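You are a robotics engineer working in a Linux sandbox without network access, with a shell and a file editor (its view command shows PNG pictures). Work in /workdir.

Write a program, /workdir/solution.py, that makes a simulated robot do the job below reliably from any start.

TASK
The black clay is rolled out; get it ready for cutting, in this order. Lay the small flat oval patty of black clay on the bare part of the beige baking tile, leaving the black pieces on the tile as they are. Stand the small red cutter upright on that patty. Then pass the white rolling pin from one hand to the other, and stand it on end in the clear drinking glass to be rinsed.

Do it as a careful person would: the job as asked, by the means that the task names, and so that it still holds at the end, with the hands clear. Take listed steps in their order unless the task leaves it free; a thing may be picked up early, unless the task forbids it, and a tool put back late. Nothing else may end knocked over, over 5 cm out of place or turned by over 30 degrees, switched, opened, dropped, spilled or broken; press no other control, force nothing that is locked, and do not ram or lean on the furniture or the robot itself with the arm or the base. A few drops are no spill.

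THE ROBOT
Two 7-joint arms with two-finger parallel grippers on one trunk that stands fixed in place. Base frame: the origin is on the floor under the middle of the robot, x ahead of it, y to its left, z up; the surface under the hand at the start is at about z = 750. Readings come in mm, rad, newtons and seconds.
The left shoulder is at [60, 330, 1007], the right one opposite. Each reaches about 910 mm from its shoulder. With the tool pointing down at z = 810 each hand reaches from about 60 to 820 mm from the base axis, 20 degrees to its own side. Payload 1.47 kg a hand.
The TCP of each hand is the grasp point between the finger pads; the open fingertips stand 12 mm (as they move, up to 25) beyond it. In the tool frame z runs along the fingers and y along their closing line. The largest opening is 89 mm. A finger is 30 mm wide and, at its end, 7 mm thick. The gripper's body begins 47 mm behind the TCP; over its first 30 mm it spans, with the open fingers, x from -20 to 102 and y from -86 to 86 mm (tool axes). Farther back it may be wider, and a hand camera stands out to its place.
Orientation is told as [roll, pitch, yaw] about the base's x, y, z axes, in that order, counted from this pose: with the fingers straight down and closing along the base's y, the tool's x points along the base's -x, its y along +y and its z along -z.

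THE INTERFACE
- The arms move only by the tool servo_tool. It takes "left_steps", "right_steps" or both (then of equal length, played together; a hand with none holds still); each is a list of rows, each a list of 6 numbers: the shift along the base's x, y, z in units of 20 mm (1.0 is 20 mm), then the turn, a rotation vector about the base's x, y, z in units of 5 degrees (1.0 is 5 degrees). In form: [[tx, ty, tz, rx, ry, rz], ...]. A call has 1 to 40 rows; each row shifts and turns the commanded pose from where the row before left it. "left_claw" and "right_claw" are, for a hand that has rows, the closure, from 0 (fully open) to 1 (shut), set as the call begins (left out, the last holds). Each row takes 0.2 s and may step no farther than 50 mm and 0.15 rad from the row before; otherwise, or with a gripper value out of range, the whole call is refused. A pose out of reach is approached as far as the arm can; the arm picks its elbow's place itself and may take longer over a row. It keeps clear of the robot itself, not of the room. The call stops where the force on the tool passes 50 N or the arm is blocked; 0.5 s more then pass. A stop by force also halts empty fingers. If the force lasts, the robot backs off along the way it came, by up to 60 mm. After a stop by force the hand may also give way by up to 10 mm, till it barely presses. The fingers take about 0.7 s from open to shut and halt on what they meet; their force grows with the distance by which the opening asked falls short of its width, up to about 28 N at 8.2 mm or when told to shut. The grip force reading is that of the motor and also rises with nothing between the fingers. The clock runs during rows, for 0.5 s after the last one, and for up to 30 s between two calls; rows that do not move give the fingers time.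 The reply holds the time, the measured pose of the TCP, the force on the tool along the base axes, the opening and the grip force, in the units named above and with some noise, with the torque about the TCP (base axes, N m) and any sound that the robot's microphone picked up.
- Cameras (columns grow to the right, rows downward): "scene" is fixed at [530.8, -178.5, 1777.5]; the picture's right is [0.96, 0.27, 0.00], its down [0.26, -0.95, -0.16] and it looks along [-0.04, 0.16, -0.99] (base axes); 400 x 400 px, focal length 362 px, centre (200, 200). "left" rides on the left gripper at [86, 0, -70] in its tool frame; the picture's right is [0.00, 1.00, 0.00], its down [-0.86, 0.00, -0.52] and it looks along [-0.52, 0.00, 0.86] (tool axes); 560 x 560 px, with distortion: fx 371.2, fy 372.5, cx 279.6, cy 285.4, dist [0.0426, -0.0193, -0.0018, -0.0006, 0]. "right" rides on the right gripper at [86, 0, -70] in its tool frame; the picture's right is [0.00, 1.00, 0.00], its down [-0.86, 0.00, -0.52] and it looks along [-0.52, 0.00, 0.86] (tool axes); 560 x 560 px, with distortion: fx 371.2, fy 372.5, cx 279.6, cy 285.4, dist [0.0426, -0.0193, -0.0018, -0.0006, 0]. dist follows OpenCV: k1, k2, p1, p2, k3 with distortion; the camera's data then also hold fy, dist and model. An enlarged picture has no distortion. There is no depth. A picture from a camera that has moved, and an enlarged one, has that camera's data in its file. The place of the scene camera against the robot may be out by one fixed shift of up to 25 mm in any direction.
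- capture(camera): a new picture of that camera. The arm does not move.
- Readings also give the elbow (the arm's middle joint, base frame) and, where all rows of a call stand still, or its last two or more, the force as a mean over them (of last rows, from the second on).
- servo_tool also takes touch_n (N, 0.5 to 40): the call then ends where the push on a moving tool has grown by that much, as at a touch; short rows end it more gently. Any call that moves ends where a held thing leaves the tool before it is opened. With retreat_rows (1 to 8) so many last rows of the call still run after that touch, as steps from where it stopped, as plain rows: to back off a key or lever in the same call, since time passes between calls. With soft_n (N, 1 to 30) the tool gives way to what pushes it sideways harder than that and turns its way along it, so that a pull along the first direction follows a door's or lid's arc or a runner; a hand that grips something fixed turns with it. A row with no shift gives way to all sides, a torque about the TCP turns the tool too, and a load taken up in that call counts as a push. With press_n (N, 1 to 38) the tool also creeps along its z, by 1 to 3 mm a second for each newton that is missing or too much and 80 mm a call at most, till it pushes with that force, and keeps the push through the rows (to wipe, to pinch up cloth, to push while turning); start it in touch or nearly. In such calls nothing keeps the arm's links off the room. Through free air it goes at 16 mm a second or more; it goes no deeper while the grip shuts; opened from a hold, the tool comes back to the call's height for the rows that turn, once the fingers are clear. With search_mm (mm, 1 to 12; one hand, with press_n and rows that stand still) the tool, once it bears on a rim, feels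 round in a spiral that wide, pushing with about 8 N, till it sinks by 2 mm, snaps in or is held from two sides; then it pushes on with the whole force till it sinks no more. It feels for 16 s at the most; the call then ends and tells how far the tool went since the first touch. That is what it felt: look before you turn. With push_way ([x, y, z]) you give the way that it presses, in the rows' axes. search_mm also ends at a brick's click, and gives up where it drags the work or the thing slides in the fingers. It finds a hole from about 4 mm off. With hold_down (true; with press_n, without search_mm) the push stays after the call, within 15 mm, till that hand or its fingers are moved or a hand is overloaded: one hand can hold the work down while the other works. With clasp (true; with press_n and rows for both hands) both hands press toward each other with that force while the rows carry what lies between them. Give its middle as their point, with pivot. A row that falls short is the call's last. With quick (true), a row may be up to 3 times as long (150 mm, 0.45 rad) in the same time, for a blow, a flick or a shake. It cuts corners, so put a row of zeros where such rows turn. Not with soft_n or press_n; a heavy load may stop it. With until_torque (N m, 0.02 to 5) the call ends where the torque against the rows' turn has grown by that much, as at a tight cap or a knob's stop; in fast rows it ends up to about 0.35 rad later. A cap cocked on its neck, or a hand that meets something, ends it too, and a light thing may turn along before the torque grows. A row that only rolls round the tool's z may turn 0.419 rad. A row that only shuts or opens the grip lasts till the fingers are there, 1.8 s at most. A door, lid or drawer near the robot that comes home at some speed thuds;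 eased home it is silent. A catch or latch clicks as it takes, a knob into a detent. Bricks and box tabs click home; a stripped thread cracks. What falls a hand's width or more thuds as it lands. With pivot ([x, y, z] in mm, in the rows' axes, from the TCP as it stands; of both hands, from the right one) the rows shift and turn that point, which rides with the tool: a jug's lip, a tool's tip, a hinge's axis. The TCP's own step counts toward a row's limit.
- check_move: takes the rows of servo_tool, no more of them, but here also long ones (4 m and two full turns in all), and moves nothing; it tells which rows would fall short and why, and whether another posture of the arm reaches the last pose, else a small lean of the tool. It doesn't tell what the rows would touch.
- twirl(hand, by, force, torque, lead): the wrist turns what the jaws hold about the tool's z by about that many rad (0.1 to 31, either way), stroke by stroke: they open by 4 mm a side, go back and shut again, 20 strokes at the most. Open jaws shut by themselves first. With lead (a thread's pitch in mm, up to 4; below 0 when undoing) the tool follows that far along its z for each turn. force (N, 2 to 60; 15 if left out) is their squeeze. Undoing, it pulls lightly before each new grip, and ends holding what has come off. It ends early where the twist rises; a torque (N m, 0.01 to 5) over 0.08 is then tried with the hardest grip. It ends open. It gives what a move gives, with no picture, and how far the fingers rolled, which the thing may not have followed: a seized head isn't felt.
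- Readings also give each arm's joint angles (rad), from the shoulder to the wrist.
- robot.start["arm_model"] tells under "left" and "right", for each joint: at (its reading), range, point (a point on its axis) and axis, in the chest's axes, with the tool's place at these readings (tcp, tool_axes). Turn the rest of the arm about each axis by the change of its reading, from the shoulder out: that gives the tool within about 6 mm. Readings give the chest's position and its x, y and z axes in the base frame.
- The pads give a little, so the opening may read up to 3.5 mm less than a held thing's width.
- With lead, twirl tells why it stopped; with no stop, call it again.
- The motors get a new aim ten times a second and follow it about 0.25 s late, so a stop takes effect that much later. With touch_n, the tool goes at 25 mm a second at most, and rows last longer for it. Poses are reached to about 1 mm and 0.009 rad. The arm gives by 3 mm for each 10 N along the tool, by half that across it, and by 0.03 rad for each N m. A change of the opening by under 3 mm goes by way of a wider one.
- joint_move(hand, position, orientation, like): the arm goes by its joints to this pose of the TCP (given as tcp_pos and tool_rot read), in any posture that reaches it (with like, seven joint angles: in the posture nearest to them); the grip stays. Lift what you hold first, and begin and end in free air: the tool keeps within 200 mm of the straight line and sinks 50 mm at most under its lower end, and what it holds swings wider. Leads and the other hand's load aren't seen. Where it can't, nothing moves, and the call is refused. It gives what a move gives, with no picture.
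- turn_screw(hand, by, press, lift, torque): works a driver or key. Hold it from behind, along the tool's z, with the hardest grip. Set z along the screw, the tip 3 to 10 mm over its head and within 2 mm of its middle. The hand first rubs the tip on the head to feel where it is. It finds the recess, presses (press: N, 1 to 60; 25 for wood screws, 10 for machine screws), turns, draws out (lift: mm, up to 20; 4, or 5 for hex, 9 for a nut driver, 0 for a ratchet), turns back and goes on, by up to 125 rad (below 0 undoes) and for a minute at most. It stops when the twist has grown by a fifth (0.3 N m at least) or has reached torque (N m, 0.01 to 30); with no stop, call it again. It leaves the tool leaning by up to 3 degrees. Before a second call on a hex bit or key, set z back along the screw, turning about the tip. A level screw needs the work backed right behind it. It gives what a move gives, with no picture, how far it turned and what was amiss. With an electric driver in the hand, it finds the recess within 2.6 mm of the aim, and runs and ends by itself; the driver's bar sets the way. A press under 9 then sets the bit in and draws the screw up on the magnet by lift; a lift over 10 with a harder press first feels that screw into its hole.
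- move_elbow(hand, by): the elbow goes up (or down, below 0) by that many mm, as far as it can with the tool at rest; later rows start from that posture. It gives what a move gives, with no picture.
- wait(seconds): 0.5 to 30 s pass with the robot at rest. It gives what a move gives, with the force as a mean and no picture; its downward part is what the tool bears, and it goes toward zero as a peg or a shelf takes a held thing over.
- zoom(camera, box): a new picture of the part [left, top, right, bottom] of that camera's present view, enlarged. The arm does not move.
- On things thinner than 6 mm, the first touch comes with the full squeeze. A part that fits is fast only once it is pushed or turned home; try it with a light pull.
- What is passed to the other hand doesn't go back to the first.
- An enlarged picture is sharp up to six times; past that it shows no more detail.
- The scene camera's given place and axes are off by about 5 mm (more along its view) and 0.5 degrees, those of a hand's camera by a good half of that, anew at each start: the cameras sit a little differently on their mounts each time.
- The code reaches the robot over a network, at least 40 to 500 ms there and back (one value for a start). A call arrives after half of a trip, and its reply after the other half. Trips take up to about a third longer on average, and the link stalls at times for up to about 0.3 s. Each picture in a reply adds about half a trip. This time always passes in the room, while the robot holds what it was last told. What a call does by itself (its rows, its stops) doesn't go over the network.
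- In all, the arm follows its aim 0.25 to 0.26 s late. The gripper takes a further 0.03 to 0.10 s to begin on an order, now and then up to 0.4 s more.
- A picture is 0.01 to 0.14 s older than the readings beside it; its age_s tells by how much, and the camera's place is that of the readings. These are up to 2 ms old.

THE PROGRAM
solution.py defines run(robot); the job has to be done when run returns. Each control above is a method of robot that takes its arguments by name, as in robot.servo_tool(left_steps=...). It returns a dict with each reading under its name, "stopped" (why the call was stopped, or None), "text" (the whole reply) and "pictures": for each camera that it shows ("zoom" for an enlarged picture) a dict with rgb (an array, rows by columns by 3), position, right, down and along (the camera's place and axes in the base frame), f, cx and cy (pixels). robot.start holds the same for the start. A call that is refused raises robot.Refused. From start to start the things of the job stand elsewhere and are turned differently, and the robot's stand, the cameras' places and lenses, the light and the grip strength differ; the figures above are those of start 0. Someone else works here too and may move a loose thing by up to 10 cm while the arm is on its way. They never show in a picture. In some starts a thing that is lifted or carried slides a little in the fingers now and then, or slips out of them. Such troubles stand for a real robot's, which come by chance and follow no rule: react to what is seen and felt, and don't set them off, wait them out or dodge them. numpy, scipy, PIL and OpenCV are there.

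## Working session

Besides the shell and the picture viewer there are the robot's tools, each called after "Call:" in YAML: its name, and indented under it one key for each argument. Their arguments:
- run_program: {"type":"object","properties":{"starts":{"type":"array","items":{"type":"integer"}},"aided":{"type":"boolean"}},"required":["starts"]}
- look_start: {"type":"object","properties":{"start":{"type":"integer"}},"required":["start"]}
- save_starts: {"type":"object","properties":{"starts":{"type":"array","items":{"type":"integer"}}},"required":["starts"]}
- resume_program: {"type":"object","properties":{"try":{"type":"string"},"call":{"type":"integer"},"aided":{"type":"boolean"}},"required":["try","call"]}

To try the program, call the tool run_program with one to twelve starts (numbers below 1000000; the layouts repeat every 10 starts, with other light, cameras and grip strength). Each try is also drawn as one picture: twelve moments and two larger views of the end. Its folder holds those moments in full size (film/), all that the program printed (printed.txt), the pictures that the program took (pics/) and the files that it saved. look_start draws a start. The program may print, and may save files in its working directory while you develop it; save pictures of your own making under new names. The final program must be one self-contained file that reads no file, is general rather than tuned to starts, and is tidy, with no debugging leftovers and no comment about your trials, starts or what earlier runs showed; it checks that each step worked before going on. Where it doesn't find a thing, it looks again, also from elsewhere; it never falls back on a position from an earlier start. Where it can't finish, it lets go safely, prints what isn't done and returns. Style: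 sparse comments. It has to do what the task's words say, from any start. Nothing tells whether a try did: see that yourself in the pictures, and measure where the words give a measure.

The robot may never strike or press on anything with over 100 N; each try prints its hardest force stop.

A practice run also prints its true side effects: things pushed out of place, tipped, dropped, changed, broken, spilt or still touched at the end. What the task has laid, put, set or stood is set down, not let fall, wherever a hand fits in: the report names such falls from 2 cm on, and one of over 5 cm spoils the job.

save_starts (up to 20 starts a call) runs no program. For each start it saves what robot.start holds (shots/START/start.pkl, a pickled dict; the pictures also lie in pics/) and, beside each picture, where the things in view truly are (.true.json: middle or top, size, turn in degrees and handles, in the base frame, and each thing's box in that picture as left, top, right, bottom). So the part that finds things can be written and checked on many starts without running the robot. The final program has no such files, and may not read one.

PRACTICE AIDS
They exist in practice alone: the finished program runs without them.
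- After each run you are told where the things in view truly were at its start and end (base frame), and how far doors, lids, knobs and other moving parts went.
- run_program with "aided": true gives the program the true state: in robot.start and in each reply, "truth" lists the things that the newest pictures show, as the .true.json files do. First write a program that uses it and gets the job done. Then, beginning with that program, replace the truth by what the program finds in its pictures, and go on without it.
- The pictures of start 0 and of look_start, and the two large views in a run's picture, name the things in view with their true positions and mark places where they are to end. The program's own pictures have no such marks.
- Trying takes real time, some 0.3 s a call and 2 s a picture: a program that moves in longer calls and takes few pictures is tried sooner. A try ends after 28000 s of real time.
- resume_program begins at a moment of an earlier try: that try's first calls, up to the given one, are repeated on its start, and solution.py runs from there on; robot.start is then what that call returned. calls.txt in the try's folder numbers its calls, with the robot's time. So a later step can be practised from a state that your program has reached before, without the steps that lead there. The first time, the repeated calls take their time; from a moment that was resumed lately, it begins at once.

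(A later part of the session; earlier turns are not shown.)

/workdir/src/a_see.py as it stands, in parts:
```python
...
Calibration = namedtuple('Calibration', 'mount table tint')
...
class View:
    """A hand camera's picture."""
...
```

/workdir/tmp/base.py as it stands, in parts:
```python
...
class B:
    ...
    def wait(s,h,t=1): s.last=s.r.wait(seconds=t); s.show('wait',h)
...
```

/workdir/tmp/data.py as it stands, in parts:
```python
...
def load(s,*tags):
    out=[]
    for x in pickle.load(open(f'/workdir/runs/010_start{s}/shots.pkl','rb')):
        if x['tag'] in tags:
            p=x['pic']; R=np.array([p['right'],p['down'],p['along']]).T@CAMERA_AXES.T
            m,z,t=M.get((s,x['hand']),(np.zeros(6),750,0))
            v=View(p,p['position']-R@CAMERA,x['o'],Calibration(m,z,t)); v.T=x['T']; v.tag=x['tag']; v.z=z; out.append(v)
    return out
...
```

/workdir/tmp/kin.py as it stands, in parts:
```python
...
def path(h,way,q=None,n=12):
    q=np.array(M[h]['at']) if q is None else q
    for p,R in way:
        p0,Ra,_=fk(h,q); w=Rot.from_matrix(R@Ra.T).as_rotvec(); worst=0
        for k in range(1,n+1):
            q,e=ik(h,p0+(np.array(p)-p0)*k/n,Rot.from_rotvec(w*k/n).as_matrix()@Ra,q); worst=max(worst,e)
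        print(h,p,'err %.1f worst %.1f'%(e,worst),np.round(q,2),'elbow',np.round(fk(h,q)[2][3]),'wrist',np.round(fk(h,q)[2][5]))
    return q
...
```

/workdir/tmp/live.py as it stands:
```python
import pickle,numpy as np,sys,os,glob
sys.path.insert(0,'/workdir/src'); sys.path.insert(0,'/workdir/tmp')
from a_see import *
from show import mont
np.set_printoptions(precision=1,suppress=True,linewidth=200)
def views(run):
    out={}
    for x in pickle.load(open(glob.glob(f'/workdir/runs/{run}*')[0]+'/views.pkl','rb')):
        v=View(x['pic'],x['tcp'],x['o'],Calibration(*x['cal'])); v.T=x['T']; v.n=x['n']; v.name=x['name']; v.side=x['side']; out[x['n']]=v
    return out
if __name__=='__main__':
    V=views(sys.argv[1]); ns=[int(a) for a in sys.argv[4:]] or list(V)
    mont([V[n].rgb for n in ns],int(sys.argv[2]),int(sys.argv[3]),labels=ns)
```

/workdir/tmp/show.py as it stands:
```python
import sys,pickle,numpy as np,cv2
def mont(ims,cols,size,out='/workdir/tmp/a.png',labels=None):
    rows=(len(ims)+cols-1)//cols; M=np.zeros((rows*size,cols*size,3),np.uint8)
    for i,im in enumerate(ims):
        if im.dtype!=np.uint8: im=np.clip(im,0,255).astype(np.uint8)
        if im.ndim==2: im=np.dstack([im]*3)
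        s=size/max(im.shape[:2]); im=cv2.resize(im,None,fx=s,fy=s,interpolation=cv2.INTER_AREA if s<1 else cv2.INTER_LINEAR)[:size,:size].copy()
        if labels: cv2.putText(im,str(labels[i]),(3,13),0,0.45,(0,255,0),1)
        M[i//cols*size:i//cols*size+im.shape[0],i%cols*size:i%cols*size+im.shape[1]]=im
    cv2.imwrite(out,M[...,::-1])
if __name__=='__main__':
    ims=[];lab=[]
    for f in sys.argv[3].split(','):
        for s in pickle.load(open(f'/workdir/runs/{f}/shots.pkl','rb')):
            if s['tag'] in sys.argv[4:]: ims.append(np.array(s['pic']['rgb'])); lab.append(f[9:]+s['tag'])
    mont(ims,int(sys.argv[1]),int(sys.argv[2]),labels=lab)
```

Call:
resume_program:
  try: "016_start34"
  call: 43
  aided: true

```text
start 34: the program ran to its end; ended at 79 s after 5 calls; force stops 0; side effects: clay black is still touched; picture: runs/017_start34/film.png
truly, at the start (base frame, mm): black clay patty middle [396.0, -207.0, 753.0]; baking tile top [437.0, -95.0, 756.0], turned -90.0 degrees; red dot cutter middle [524.0, -193.0, 756.0], turned -90.0 degrees; rolling pin middle [475.0, -324.0, 764.0], turned -2.0 degrees; rinse glass middle [670.0, 180.0, 796.0], turned -90.0 degrees; oval steel scraper middle [395.0, -251.0, 752.0], turned 8.0 degrees; yellow dot cutter middle [531.0, -216.0, 756.0], turned -105.0 degrees; daisy charm middle [371.0, -79.0, 758.0], turned -90.0 degrees; daisy charm middle [391.0, 27.0, 758.0], turned -90.0 degrees; daisy charm middle [374.0, 24.0, 758.0], turned -90.0 degrees; two-flower charm middle [382.0, -64.0, 758.0], turned -150.0 degrees; daisy charm middle [356.0, 24.0, 758.0], turned -90.0 degrees; two-flower charm middle [409.0, 21.0, 758.0], turned -160.0 degrees; daisy charm middle [392.0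, 10.0, 758.0], turned -90.0 degrees; daisy charm middle [364.0, -62.0, 758.0], turned -90.0 degrees; daisy charm middle [375.0, 6.0, 758.0], turned -90.0 degrees
truly, at the end (base frame, mm): black clay patty middle [396.0, -207.0, 753.0]; baking tile top [437.0, -95.0, 756.0], turned -90.0 degrees; red dot cutter middle [524.0, -193.0, 756.0], turned -90.0 degrees; rolling pin middle [475.0, -324.0, 764.0], turned -2.0 degrees; rinse glass middle [670.0, 180.0, 796.0], turned -90.0 degrees; oval steel scraper middle [395.0, -251.0, 752.0], turned 8.0 degrees; daisy charm middle [371.0, -79.0, 758.0], turned -90.0 degrees; yellow dot cutter middle [531.0, -216.0, 756.0], turned -105.0 degrees; two-flower charm middle [382.0, -64.0, 758.0], turned -150.0 degrees; baking tile middle [414.0, -61.0, 753.0], turned -90.0 degrees; daisy charm middle [364.0, -62.0, 758.0], turned -90.0 degrees; two-flower charm middle [390.0, -48.0, 758.0], turned -60.0 degrees; daisy charm middle [372.0, -45.0, 758.0], turned -90.0 degrees; daisy charm middle [355.0, -44.0, 758.0], turned -90.0 degrees; two-flower charm middle [401.0, -31.0, 758.0], turned -100.0 degrees; daisy charm middle [384.0, -30.0, 758.0], turned -90.0 degrees
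truly, parts that move: clay scale tare button slides from 0 (shut) to 2 (open) mm: -0 at the start, -0 to -0 on the way, -0 at the end; UV lamp start key slides from 0 (shut) to 2 (open) mm: -0 at the start, -0 to -0 on the way, -0 at the end
start 73.1 [395.6, -207.0, 776.0] [0.1, 0.4, 0.7] 31.3 0.1 None
grip 75.1 [395.9, -207.1, 775.3] [-0.4, -0.1, -0.3] 24.3 0.2 stopped in row 3 (right hand): the held thing left the tool; the commanded pose is now the measured one
time_s: 75.1
left_tcp_pos: [479.6, 249.9, 1100.0]
left_tool_rot: [-0.002, 0.0, 3.14]
left_wrist_force: [0.3, 0.2, 0.0]
left_mean force: [-0.19, -0.07, -0.09]
left_moment: [-0.01, 0.03, -0.02]
left_opening: 88.8
left_gripper_force: 0.0
left_joint angles: [-0.051, -0.173, 0.215, 1.841, 0.035, 1.47, 0.155]
left_elbow: [60.3, 318.9, 1304.2]
right_tcp_pos: [395.9, -207.1, 775.3]
right_tool_rot: [-0.004, -0.002, -2.962]
right_wrist_force: [-0.4, -0.1, -0.3]
right_mean force: [-0.05, -0.07, 0.25]
right_moment: [-0.02, -0.01, 0.02]
right_opening: 24.3
right_gripper_force: 0.2
right_joint angles: [-0.0
wait 76.3 [395.9, -207.1, 775.3] [-0.2, 0.8, -0.3] 19.3 0.1 None
wait 77.5 [395.9, -207.1, 775.3] [0.0, 1.2, -0.2] 19.3 0.1 None
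wait 78.7 [395.9, -207.1, 775.3] [-0.2, 0.0, 0.2] 19.3 0.2 None
```

```bash
cd /workdir; cat > solution.py <<'E'
import numpy as np
def run(robot):
    def p(tag,r): print(tag,r['time_s'],r['right_tcp_pos'][2],r['right_opening'],r['right_gripper_force'],r['stopped'],[t['top_z'] for t in r.get('truth',[]) if 'patty' in t['name']])
    p('grip25',robot.servo_tool(right_steps=[[0]*6]*3,right_claw=1-25/89)); robot.capture(camera='right')
    p('grip19.8',robot.servo_tool(right_steps=[[0]*6]*3,right_claw=1-19.8/89)); robot.capture(camera='right')
    p('wait',robot.wait(seconds=0.5))
    p('lift',robot.servo_tool(right_steps=[[0,0,0.4,0,0,0]]*4)); robot.capture(camera='right')
    p('carry',robot.servo_tool(right_steps=[[0,0.7,0,0,0,0]]*7)); robot.capture(camera='right')
E
```

```text
(no output)
```

Call:
resume_program:
  try: "016_start34"
  call: 43
  aided: true

```text
start 34: the program ran to its end; ended at 83 s after 9 calls; force stops 0; side effects: none; picture: runs/018_start34/film.png
truly, at the start (base frame, mm): black clay patty middle [396.0, -207.0, 753.0]; baking tile top [437.0, -95.0, 756.0], turned -90.0 degrees; red dot cutter middle [524.0, -193.0, 756.0], turned -90.0 degrees; rolling pin middle [475.0, -324.0, 764.0], turned -2.0 degrees; rinse glass middle [670.0, 180.0, 796.0], turned -90.0 degrees; oval steel scraper middle [395.0, -251.0, 752.0], turned 8.0 degrees; yellow dot cutter middle [531.0, -216.0, 756.0], turned -105.0 degrees; daisy charm middle [371.0, -79.0, 758.0], turned -90.0 degrees; daisy charm middle [391.0, 27.0, 758.0], turned -90.0 degrees; daisy charm middle [374.0, 24.0, 758.0], turned -90.0 degrees; two-flower charm middle [382.0, -64.0, 758.0], turned -150.0 degrees; daisy charm middle [356.0, 24.0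, 758.0], turned -90.0 degrees; two-flower charm middle [409.0, 21.0, 758.0], turned -160.0 degrees; daisy charm middle [392.0, 10.0, 758.0], turned -90.0 degrees; daisy charm middle [364.0, -62.0, 758.0], turned -90.0 degrees; daisy charm middle [375.0, 6.0, 758.0], turned -90.0 degrees
truly, at the end (base frame, mm): black clay patty middle [396.0, -207.0, 753.0]; baking tile top [437.0, -95.0, 756.0], turned -90.0 degrees; rolling pin middle [475.0, -324.0, 764.0], turned -2.0 degrees; rinse glass middle [670.0, 180.0, 796.0], turned -90.0 degrees; daisy charm middle [371.0, -79.0, 758.0], turned -90.0 degrees; two-flower charm middle [382.0, -64.0, 758.0], turned -150.0 degrees; daisy charm middle [364.0, -62.0, 758.0], turned -90.0 degrees; baking tile middle [414.0, -61.0, 753.0], turned -90.0 degrees; two-flower charm middle [390.0, -48.0, 758.0], turned -60.0 degrees; daisy charm middle [372.0, -45.0, 758.0], turned -90.0 degrees; daisy charm middle [355.0, -44.0, 758.0], turned -90.0 degrees; two-flower charm middle [401.0, -31.0, 758.0], turned -100.0 degrees; daisy charm middle [384.0, -30.0, 758.0], turned -90.0 degrees; daisy charm middle [367.0, -28.0, 758.0], turned -90.0 degrees; plain black clay disc middle [427.0, -28.0, 758.0]; plain black clay disc middle [442.0, -30.0, 758.0]
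grip25 74.6 776.0 24.7 0.0 None [756.0]
grip19.8 76.8 775.4 21.6 0.1 stopped in row 3 (right hand): the held thing left the tool; the commanded pose is now the measured one [757.0]
wait 78.3 775.4 19.6 0.0 None [757.0]
lift 79.8 808.7 19.6 0.0 None [757.0]
carry 82.3 806.8 19.6 0.1 None [757.0]
```

```bash
cd /workdir; ls runs/017_start34/pics runs/018_start34/pics | grep png | tail -12; python3 - <<'E'
import sys,glob; sys.path.insert(0,'tmp')
from show import *
fs=sorted(glob.glob('runs/017_start34/pics/*right.png'))[-1:]+sorted(glob.glob('runs/018_start34/pics/*right.png'))[-4:]
mont([cv2.imread(f)[240:460,170:390,::-1]*1.0*1.6 for f in fs],5,300,labels=[f[5:8]+f[-14:] for f in fs])
E
```

```text
060_right.png
057_right.png
059_right.png
063_right.png
065_right.png
```

View /workdir/tmp/a.png

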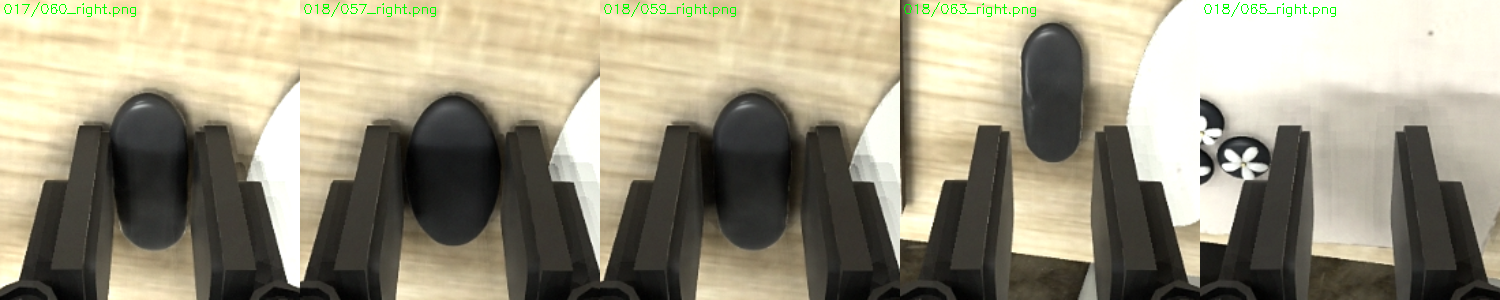

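```bash
cd /workdir; cat > solution.py <<'E'
import numpy as np
def run(robot):
    def p(tag,r): print(tag,r['time_s'],r['right_tcp_pos'][2],r['right_opening'],r['right_gripper_force'],r['stopped'],[t['top_z'] for t in r.get('truth',[]) if 'patty' in t['name']])
    p('up',robot.servo_tool(right_steps=[[0,0,0.06,0,0,0]]+[[0]*6]*2))
    p('grip19.8',robot.servo_tool(right_steps=[[0]*6]*3,right_claw=1-19.8/89))
    p('wait',robot.wait(seconds=0.5))
    p('lift',robot.servo_tool(right_steps=[[0,0,0.4,0,0,0]]*4)); robot.capture(camera='right')
E
```

```text
(no output)
```

Call:
resume_program:
  try: "016_start34"
  call: 43
  aided: true

```text
start 34: the program ran to its end; ended at 80 s after 5 calls; force stops 0; side effects: none; picture: runs/019_start34/film.png
truly, at the start (base frame, mm): black clay patty middle [396.0, -207.0, 753.0]; baking tile top [437.0, -95.0, 756.0], turned -90.0 degrees; red dot cutter middle [524.0, -193.0, 756.0], turned -90.0 degrees; rolling pin middle [475.0, -324.0, 764.0], turned -2.0 degrees; rinse glass middle [670.0, 180.0, 796.0], turned -90.0 degrees; oval steel scraper middle [395.0, -251.0, 752.0], turned 8.0 degrees; yellow dot cutter middle [531.0, -216.0, 756.0], turned -105.0 degrees; daisy charm middle [371.0, -79.0, 758.0], turned -90.0 degrees; daisy charm middle [391.0, 27.0, 758.0], turned -90.0 degrees; daisy charm middle [374.0, 24.0, 758.0], turned -90.0 degrees; two-flower charm middle [382.0, -64.0, 758.0], turned -150.0 degrees; daisy charm middle [356.0, 24.0, 758.0], turned -90.0 degrees; two-flower charm middle [409.0, 21.0, 758.0], turned -160.0 degrees; daisy charm middle [392.0, 10.0, 758.0], turned -90.0 degrees; daisy charm middle [364.0, -62.0, 758.0], turned -90.0 degrees; daisy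 charm middle [375.0, 6.0, 758.0], turned -90.0 degrees
truly, at the end (base frame, mm): black clay patty middle [396.0, -207.0, 754.0]; baking tile top [437.0, -95.0, 756.0], turned -90.0 degrees; rolling pin middle [475.0, -324.0, 764.0], turned -2.0 degrees; rinse glass middle [670.0, 180.0, 796.0], turned -90.0 degrees; oval steel scraper middle [395.0, -251.0, 752.0], turned 8.0 degrees; daisy charm middle [371.0, -79.0, 758.0], turned -90.0 degrees; yellow dot cutter middle [531.0, -216.0, 756.0], turned -105.0 degrees; two-flower charm middle [382.0, -64.0, 758.0], turned -150.0 degrees; daisy charm middle [364.0, -62.0, 758.0], turned -90.0 degrees; baking tile middle [414.0, -61.0, 753.0], turned -90.0 degrees; two-flower charm middle [390.0, -48.0, 758.0], turned -60.0 degrees; daisy charm middle [372.0, -45.0, 758.0], turned -90.0 degrees; daisy charm middle [355.0, -44.0, 758.0], turned -90.0 degrees; two-flower charm middle [401.0, -31.0, 758.0], turned -100.0 degrees; daisy charm middle [384.0, -30.0, 758.0], turned -90.0 degrees; daisy charm middle [367.0, -28.0, 758.0], turned -90.0 degrees
up 74.4 776.9 31.3 0.1 None [756.0]
grip19.8 76.4 776.5 19.7 0.0 stopped in row 3 (right hand): the held thing left the tool; the commanded pose is now the measured one [757.0]
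wait 77.6 776.5 19.7 0.1 None [757.0]
lift 79.3 809.1 19.7 0.0 None [757.0]
```

```bash
cd /workdir; cat > solution.py <<'E'
import numpy as np
def run(robot):
    def p(tag,r): print(tag,r['time_s'],r['right_opening'],r['right_gripper_force'],(r['stopped'] or '')[31:50],[t['top_z'] for t in r.get('truth',[]) if 'patty' in t['name']])
    for o in (22.3,21.5,20.7,19.9,19,18,17):
        p(o,robot.servo_tool(right_steps=[[0]*6]*3,right_claw=1-o/89)); robot.capture(camera='right')
    p('lift',robot.servo_tool(right_steps=[[0,0,0.4,0,0,0]]*4)); robot.capture(camera='right')
E
```

```text
(no output)
```

Call:
resume_program:
  try: "016_start34"
  call: 43
  aided: true

```text
start 34: the program ran to its end; ended at 88 s after 16 calls; force stops 0; side effects: clay black is still touched; picture: runs/020_start34/film.png
truly, at the start (base frame, mm): black clay patty middle [396.0, -207.0, 753.0]; baking tile top [437.0, -95.0, 756.0], turned -90.0 degrees; red dot cutter middle [524.0, -193.0, 756.0], turned -90.0 degrees; rolling pin middle [475.0, -324.0, 764.0], turned -2.0 degrees; rinse glass middle [670.0, 180.0, 796.0], turned -90.0 degrees; oval steel scraper middle [395.0, -251.0, 752.0], turned 8.0 degrees; yellow dot cutter middle [531.0, -216.0, 756.0], turned -105.0 degrees; daisy charm middle [371.0, -79.0, 758.0], turned -90.0 degrees; daisy charm middle [391.0, 27.0, 758.0], turned -90.0 degrees; daisy charm middle [374.0, 24.0, 758.0], turned -90.0 degrees; two-flower charm middle [382.0, -64.0, 758.0], turned -150.0 degrees; daisy charm middle [356.0, 24.0, 758.0], turned -90.0 degrees; two-flower charm middle [409.0, 21.0, 758.0], turned -160.0 degrees; daisy charm middle [392.0, 10.0, 758.0], turned -90.0 degrees; daisy charm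 middle [364.0, -62.0, 758.0], turned -90.0 degrees; daisy charm middle [375.0, 6.0, 758.0], turned -90.0 degrees
truly, at the end (base frame, mm): black clay patty middle [397.0, -208.0, 784.0]; baking tile top [437.0, -95.0, 756.0], turned -90.0 degrees; rolling pin middle [475.0, -324.0, 764.0], turned -2.0 degrees; rinse glass middle [670.0, 180.0, 796.0], turned -90.0 degrees; oval steel scraper middle [395.0, -251.0, 752.0], turned 8.0 degrees; daisy charm middle [371.0, -79.0, 758.0], turned -90.0 degrees; yellow dot cutter middle [531.0, -216.0, 756.0], turned -105.0 degrees; two-flower charm middle [382.0, -64.0, 758.0], turned -150.0 degrees; daisy charm middle [364.0, -62.0, 758.0], turned -90.0 degrees; baking tile middle [414.0, -61.0, 753.0], turned -90.0 degrees; two-flower charm middle [390.0, -48.0, 758.0], turned -60.0 degrees; daisy charm middle [372.0, -45.0, 758.0], turned -90.0 degrees; daisy charm middle [355.0, -44.0, 758.0], turned -90.0 degrees; two-flower charm middle [401.0, -31.0, 758.0], turned -100.0 degrees; daisy charm middle [384.0, -30.0, 758.0], turned -90.0 degrees; daisy charm middle [367.0, -28.0, 758.0], turned -90.0 degrees
22.3 74.6 22.7 0.1  [756.0]
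21.5 76.3 20.8 2.6  [756.0]
20.7 77.9 20.8 2.3  [756.0]
19.9 79.6 20.8 2.1  [756.0]
19 81.5 19.3 3.4  [757.0]
18 83.1 19.3 2.9  [757.0]
17 85.5 16.3 4.1  [758.0]
lift 87.3 16.3 4.2  [789.0]
```

```bash
cd /workdir; python3 - <<'E'
import sys,glob; sys.path.insert(0,'tmp')
from show import *
fs=sorted(glob.glob('runs/020_start34/pics/*right.png'))[-8:]
mont([cv2.imread(f)[280:440,200:360,::-1]*1.6 for f in fs],4,300,labels=[22.3,21.5,20.7,19.9,19,18,17,'lift'])
E
```

```text
(no output)
```

View /workdir/tmp/a.png

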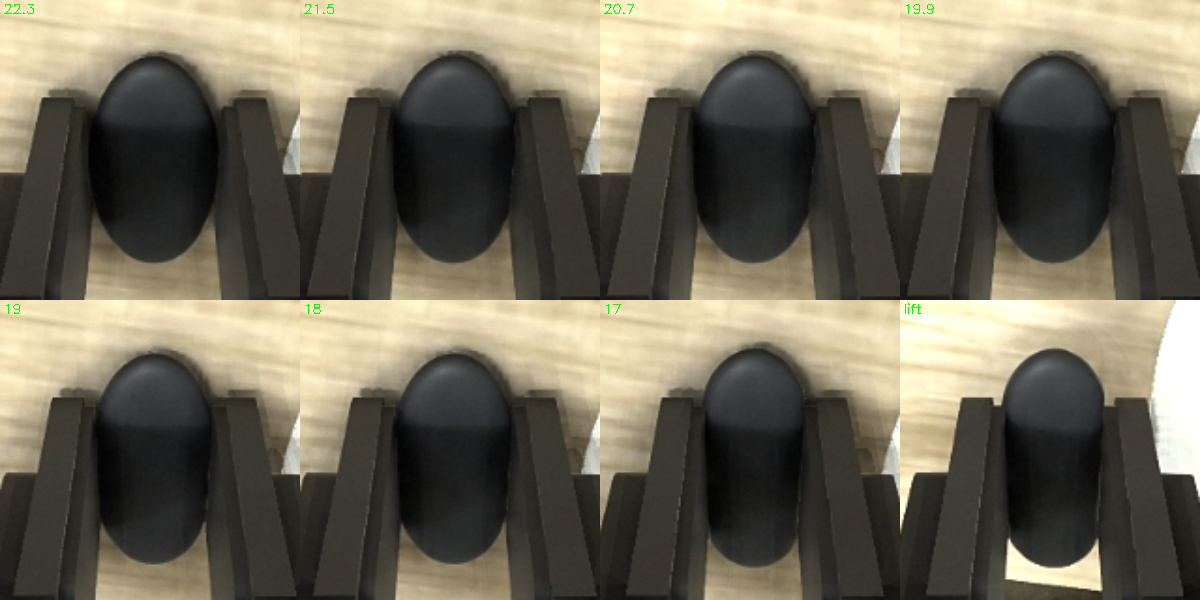

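```bash
cd /workdir/tmp; cat > slides.py <<'E'
import sys,glob
from live import *
for d in sorted(glob.glob(f'/workdir/runs/{sys.argv[1]}_*'),key=lambda d:int(d.split('start')[1])):
    V=views(d.split('/')[-1]) if 0 else None
    X=pickle.load(open(d+'/views.pkl','rb')); out=[]; first={}
    for x in X:
        v=View(x['pic'],x['tcp'],x['o'],Calibration(*x['cal']))
        for name,t in x['T'].items():
            c=np.array(t['centre']); first.setdefault(name,c)
            loc=(c-v.tcp)@v.tool
            if name!='rinse glass' and x['o']<30 and abs(loc[1])<4 and np.linalg.norm(loc)<(30 if name!='rolling pin' else 120) and c[2]>772:
                out.append('%s%s'%(name.split()[-1][0:2],np.round(loc[[0,2]]).astype(int)))
    print(d[-7:],' '.join(out))
E
python3 slides.py 016; grep -h cutter_in_hand ../runs/016*/log.txt | uniq -c | awk '$1!=3'
```

```text
start23 pa[ 1 23] cu[ 4 23] cu[ 4 23] cu[ 3 23] cu[ 4 22] pi[-47  73] pi[-46  74]
start24 pa[ 1 24] cu[ 3 21] cu[ 3 21] cu[ 3 21] cu[ 3 21] pi[-45  71] pi[-46  71]
start25 pa[ 1 23] cu[ 4 20] cu[ 4 20] cu[ 4 20] cu[ 4 20] pi[-48  76] pi[-49  76]
start26 pa[ 0 23] cu[ 4 21] cu[ 4 21] cu[ 5 21] cu[ 4 21] pi[-47  73] pi[-47  73]
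start27 pa[-1 22] cu[ 4 22] cu[ 4 22] cu[ 4 21] cu[ 4 22] pi[-48  71] pi[-48  71]
start28 pa[ 0 24] cu[ 4 21] cu[ 4 21] cu[ 4 21] cu[ 3 21] pi[-47  73] pi[-47  73]
start29 pa[ 0 23] cu[ 3 18] cu[ 3 18] cu[ 4 18] cu[ 4 18] pi[-47  71] pi[-48  71]
start30 pa[ 1 23] cu[ 4 22] cu[ 4 22] cu[ 4 21] cu[ 4 21] pi[-48  73] pi[-49  73]
start31 pa[-1 23] cu[ 3 20] cu[ 3 20] cu[ 3 20] cu[ 4 20] pi[-47  70] pi[-47  70]
start32 pa[ 1 24] cu[ 4 22] cu[ 4 22] cu[ 3 22] cu[ 4 22] pi[-45  72] pi[-45  72]
start33 pa[ 0 23] cu[ 4 21] cu[ 4 21] cu[ 4 22] cu[ 4 22] pi[-48  72] pi[-48  73]
start34 pa[ 0 23] cu[ 4 20] cu[ 4 20] cu[ 4 21] cu[ 4 20] pi[-46  71] pi[-50  72]
```

```bash
cd /workdir/runs; for s in 23 25 29 31; do echo == $s; grep -B7 -A16 "pick_cutter" 016_start$s/log.txt | grep -v "wait\|zoom right$\|capture" | cut -c1-110; done
```

```text
== 23
77 servo r [ 573.4 -190.2  777.7] o24.5 e-314 
78 servo r [ 574.7 -189.7  778.6] o24.5 e-314 
79 servo r [ 574.1 -190.6  777.6] o24.5 e-314 
80 servo r [ 573.6 -189.4  778.8] o24.5 e-312 
81 servo r [ 573.6 -189.4  778.8] o15.2 e-312 
82 servo r [ 573.7 -189.5  778.9] o12.7 e-312  cutter[ 574 -193  757] t1
83 servo r [ 573.9 -189.7  814.8] o12.7 e-313  cutter[ 574 -193  793] t1
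  * pick_cutter C[ 4.4 -0.  22.2] t0 e20 m0.00
84 servo r [ 459.2 -104.6  815.7] o12.7 e-314  cutter[ 463 -104  793] t0
  * find_patty [489.8 -99.2 759.2]/-170
  * find_held_cutter C[ 462.3 -103.8  792.1] t1 e171 m0.04
  * cutter_in_hand C[ 4.4 -0.  22.2] t0 e20 m0.00
89 servo r [ 486.7 -100.3  807.7] o12.7 e-316  cutter[ 490 -100  785] t0
  * find_held_cutter C[490.5 -99.5 784.8] t1 e171 m0.04
  * cutter_in_hand C[ 4.4 -0.  22.2] t0 e20 m0.00
92 servo r [484.6 -99.1 797. ] o12.7 e-313  cutter[488 -98 775] t0
  * find_held_cutter C[488.5 -98.2 774.4] t2 e172 m0.04
  * cutter_in_hand C[ 4.4 -0.  22.2] t0 e20 m0.00
95 servo r [486.3 -99.4 793.6] o12.7 e-313  cutter[490 -99 771] t0
96 servo r [ 485.8 -100.4  794.6] o12.7 e-313  cutter[ 489 -100  772] t0
== 25
80 servo r [ 623.9 -188.8  777.9] o23.7 e-310 
81 servo r [ 623.1 -189.3  777.1] o23.7 e-310 
82 servo r [ 624.4 -189.6  777.9] o23.7 e-305 
83 servo r [ 623.2 -189.7  776.8] o23.7 e-306 
84 servo r [ 623.1 -189.7  776.7] o15.6 e-306 
85 servo r [ 623.1 -189.7  776.7] o12.5 e-306  cutter[ 623 -193  757] t0
86 servo r [ 622.8 -188.8  814.5] o12.5 e-308  cutter[ 623 -193  794] t0
  * pick_cutter C[ 3.5 -0.  20.5] t0 e19 m0.00
87 servo r [ 509.9 -106.3  815.9] o12.5 e-320  cutter[ 514 -106  796] t0
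  * find_patty [ 541.  -100.2  758.7]/-170
  * find_held_cutter C[ 512.8 -106.   794.1] t2 e171 m0.07
  * cutter_in_hand C[ 3.5 -0.  20.5] t0 e19 m0.00
92 servo r [ 537.5 -101.8  804. ] o12.5 e-316  cutter[ 541 -101  784] t0
  * find_held_cutter C[ 540.1 -101.1  782.4] t3 e171 m0.07
  * cutter_in_hand C[ 3.5 -0.  20.5] t0 e19 m0.00
95 servo r [537.7 -98.9 795. ] o12.5 e-314  cutter[542 -98 775] t0
  * find_held_cutter C[540.8 -98.1 773.9] t2 e171 m0.05
  * cutter_in_hand C[ 3.5 -0.  20.5] t0 e19 m0.00
98 servo r [ 538.5 -101.4  792.1] o12.5 e-316  cutter[ 542 -101  772] t0
99 servo r [ 537.8 -100.6  792.4] o12.5 e-317  cutter[ 542 -100  772] t0
== 29
79 servo r [ 623.5 -239.9  778.9] o24.2 e-313 
80 servo r [ 624.3 -239.3  778.9] o24.4 e-315 
81 servo r [ 623.5 -240.   777.9] o24.4 e-315 
82 servo r [ 624.3 -239.2  778.8] o23.5 e-315 
83 servo r [ 624.4 -239.2  778.8] o14.9 e-315 
84 servo r [ 624.3 -239.2  778.8] o12.8 e-315  cutter[ 624 -243  757] t0
85 servo r [ 623.9 -239.5  815.7] o12.8 e-316  cutter[ 624 -243  795] t4
  * pick_cutter C[ 4.3  0.  21.4] t1 e19 m0.00
86 servo r [ 511.5 -155.4  817.4] o12.8 e-326  cutter[ 515 -155  799] t2
  * find_patty [ 540.9 -149.2  759.9]/-170
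  * find_held_cutter C[ 514.1 -154.9  797.7] t2 e171 m0.05
  * cutter_in_hand C[ 2.6  0.  19.5] t3 e19 m0.00
91 servo r [ 538.1 -150.   804.8] o12.8 e-322  cutter[ 542 -150  787] t3
93 zoom right cutter[ 542 -150  787] t3
  * find_held_cutter C[ 540.9 -149.6  785.8] t3 e172 m0.05
  * cutter_in_hand C[ 2.6  0.  19.5] t3 e19 m0.00
94 servo r [ 539.  -149.9  795. ] o12.8 e-321  cutter[ 543 -149  777] t3
  * find_held_cutter C[ 542.4 -149.5  776.4] t3 e172 m0.04
  * cutter_in_hand C[ 2.6  0.  19.5] t3 e19 m0.00
97 servo r [ 538.3 -148.9  791.7] o12.8 e-323  cutter[ 542 -149  774] t3
== 31
74 servo r [ 623.8 -240.   780.3] o24.3 e-319 
  * find_cutter C[ 623.9 -243.4  756.5] t2 e72 m0.08
77 servo r [ 623.8 -239.5  778. ] o24.3 e-318 
78 servo r [ 623.8 -239.4  778. ] o15.2 e-318 
79 servo r [ 623.8 -239.4  778. ] o12.6 e-318  cutter[ 624 -243  757] t0
80 servo r [ 623.7 -239.7  813.8] o12.6 e-320  cutter[ 623 -243  792] t0
  * pick_cutter C[ 4.  -0.  21.4] t2 e19 m0.00
81 servo r [ 509.5 -154.3  816.1] o12.6 e-322  cutter[ 513 -153  796] t2
  * find_patty [ 539.4 -149.4  759.1]/-170
  * find_held_cutter C[ 512.3 -153.2  794.6] t4 e170 m0.06
  * cutter_in_hand C[ 2.7 -0.  21.4] t4 e19 m0.00
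86 servo r [ 536.7 -149.5  805.8] o12.6 e-327  cutter[ 540 -149  785] t2
  * find_held_cutter C[ 539.6 -148.6  784.9] t5 e170 m0.07
  * cutter_in_hand C[ 2.7 -0.  21.4] t4 e19 m0.00
89 servo r [ 536.2 -150.   795.1] o12.6 e-324  cutter[ 539 -149  775] t2
  * find_held_cutter C[ 539.8 -148.9  774.7] t4 e170 m0.04
  * cutter_in_hand C[ 2.7 -0.  21.4] t4 e19 m0.00
```

```bash
cd /workdir/tmp; python3 - <<'E'
from live import *
ims=[]
for r in ('016_start34','016_start26','016_start29'):
    V=views(r); ks=[k for k,v in V.items() if v.side=='left' and v.opening<30]
    ims+=[V[k].rgb for k in ks]
mont([ims[i] for i in (0,2,4,1,3,5)],3,480)
E
```

```text
(no output)
```

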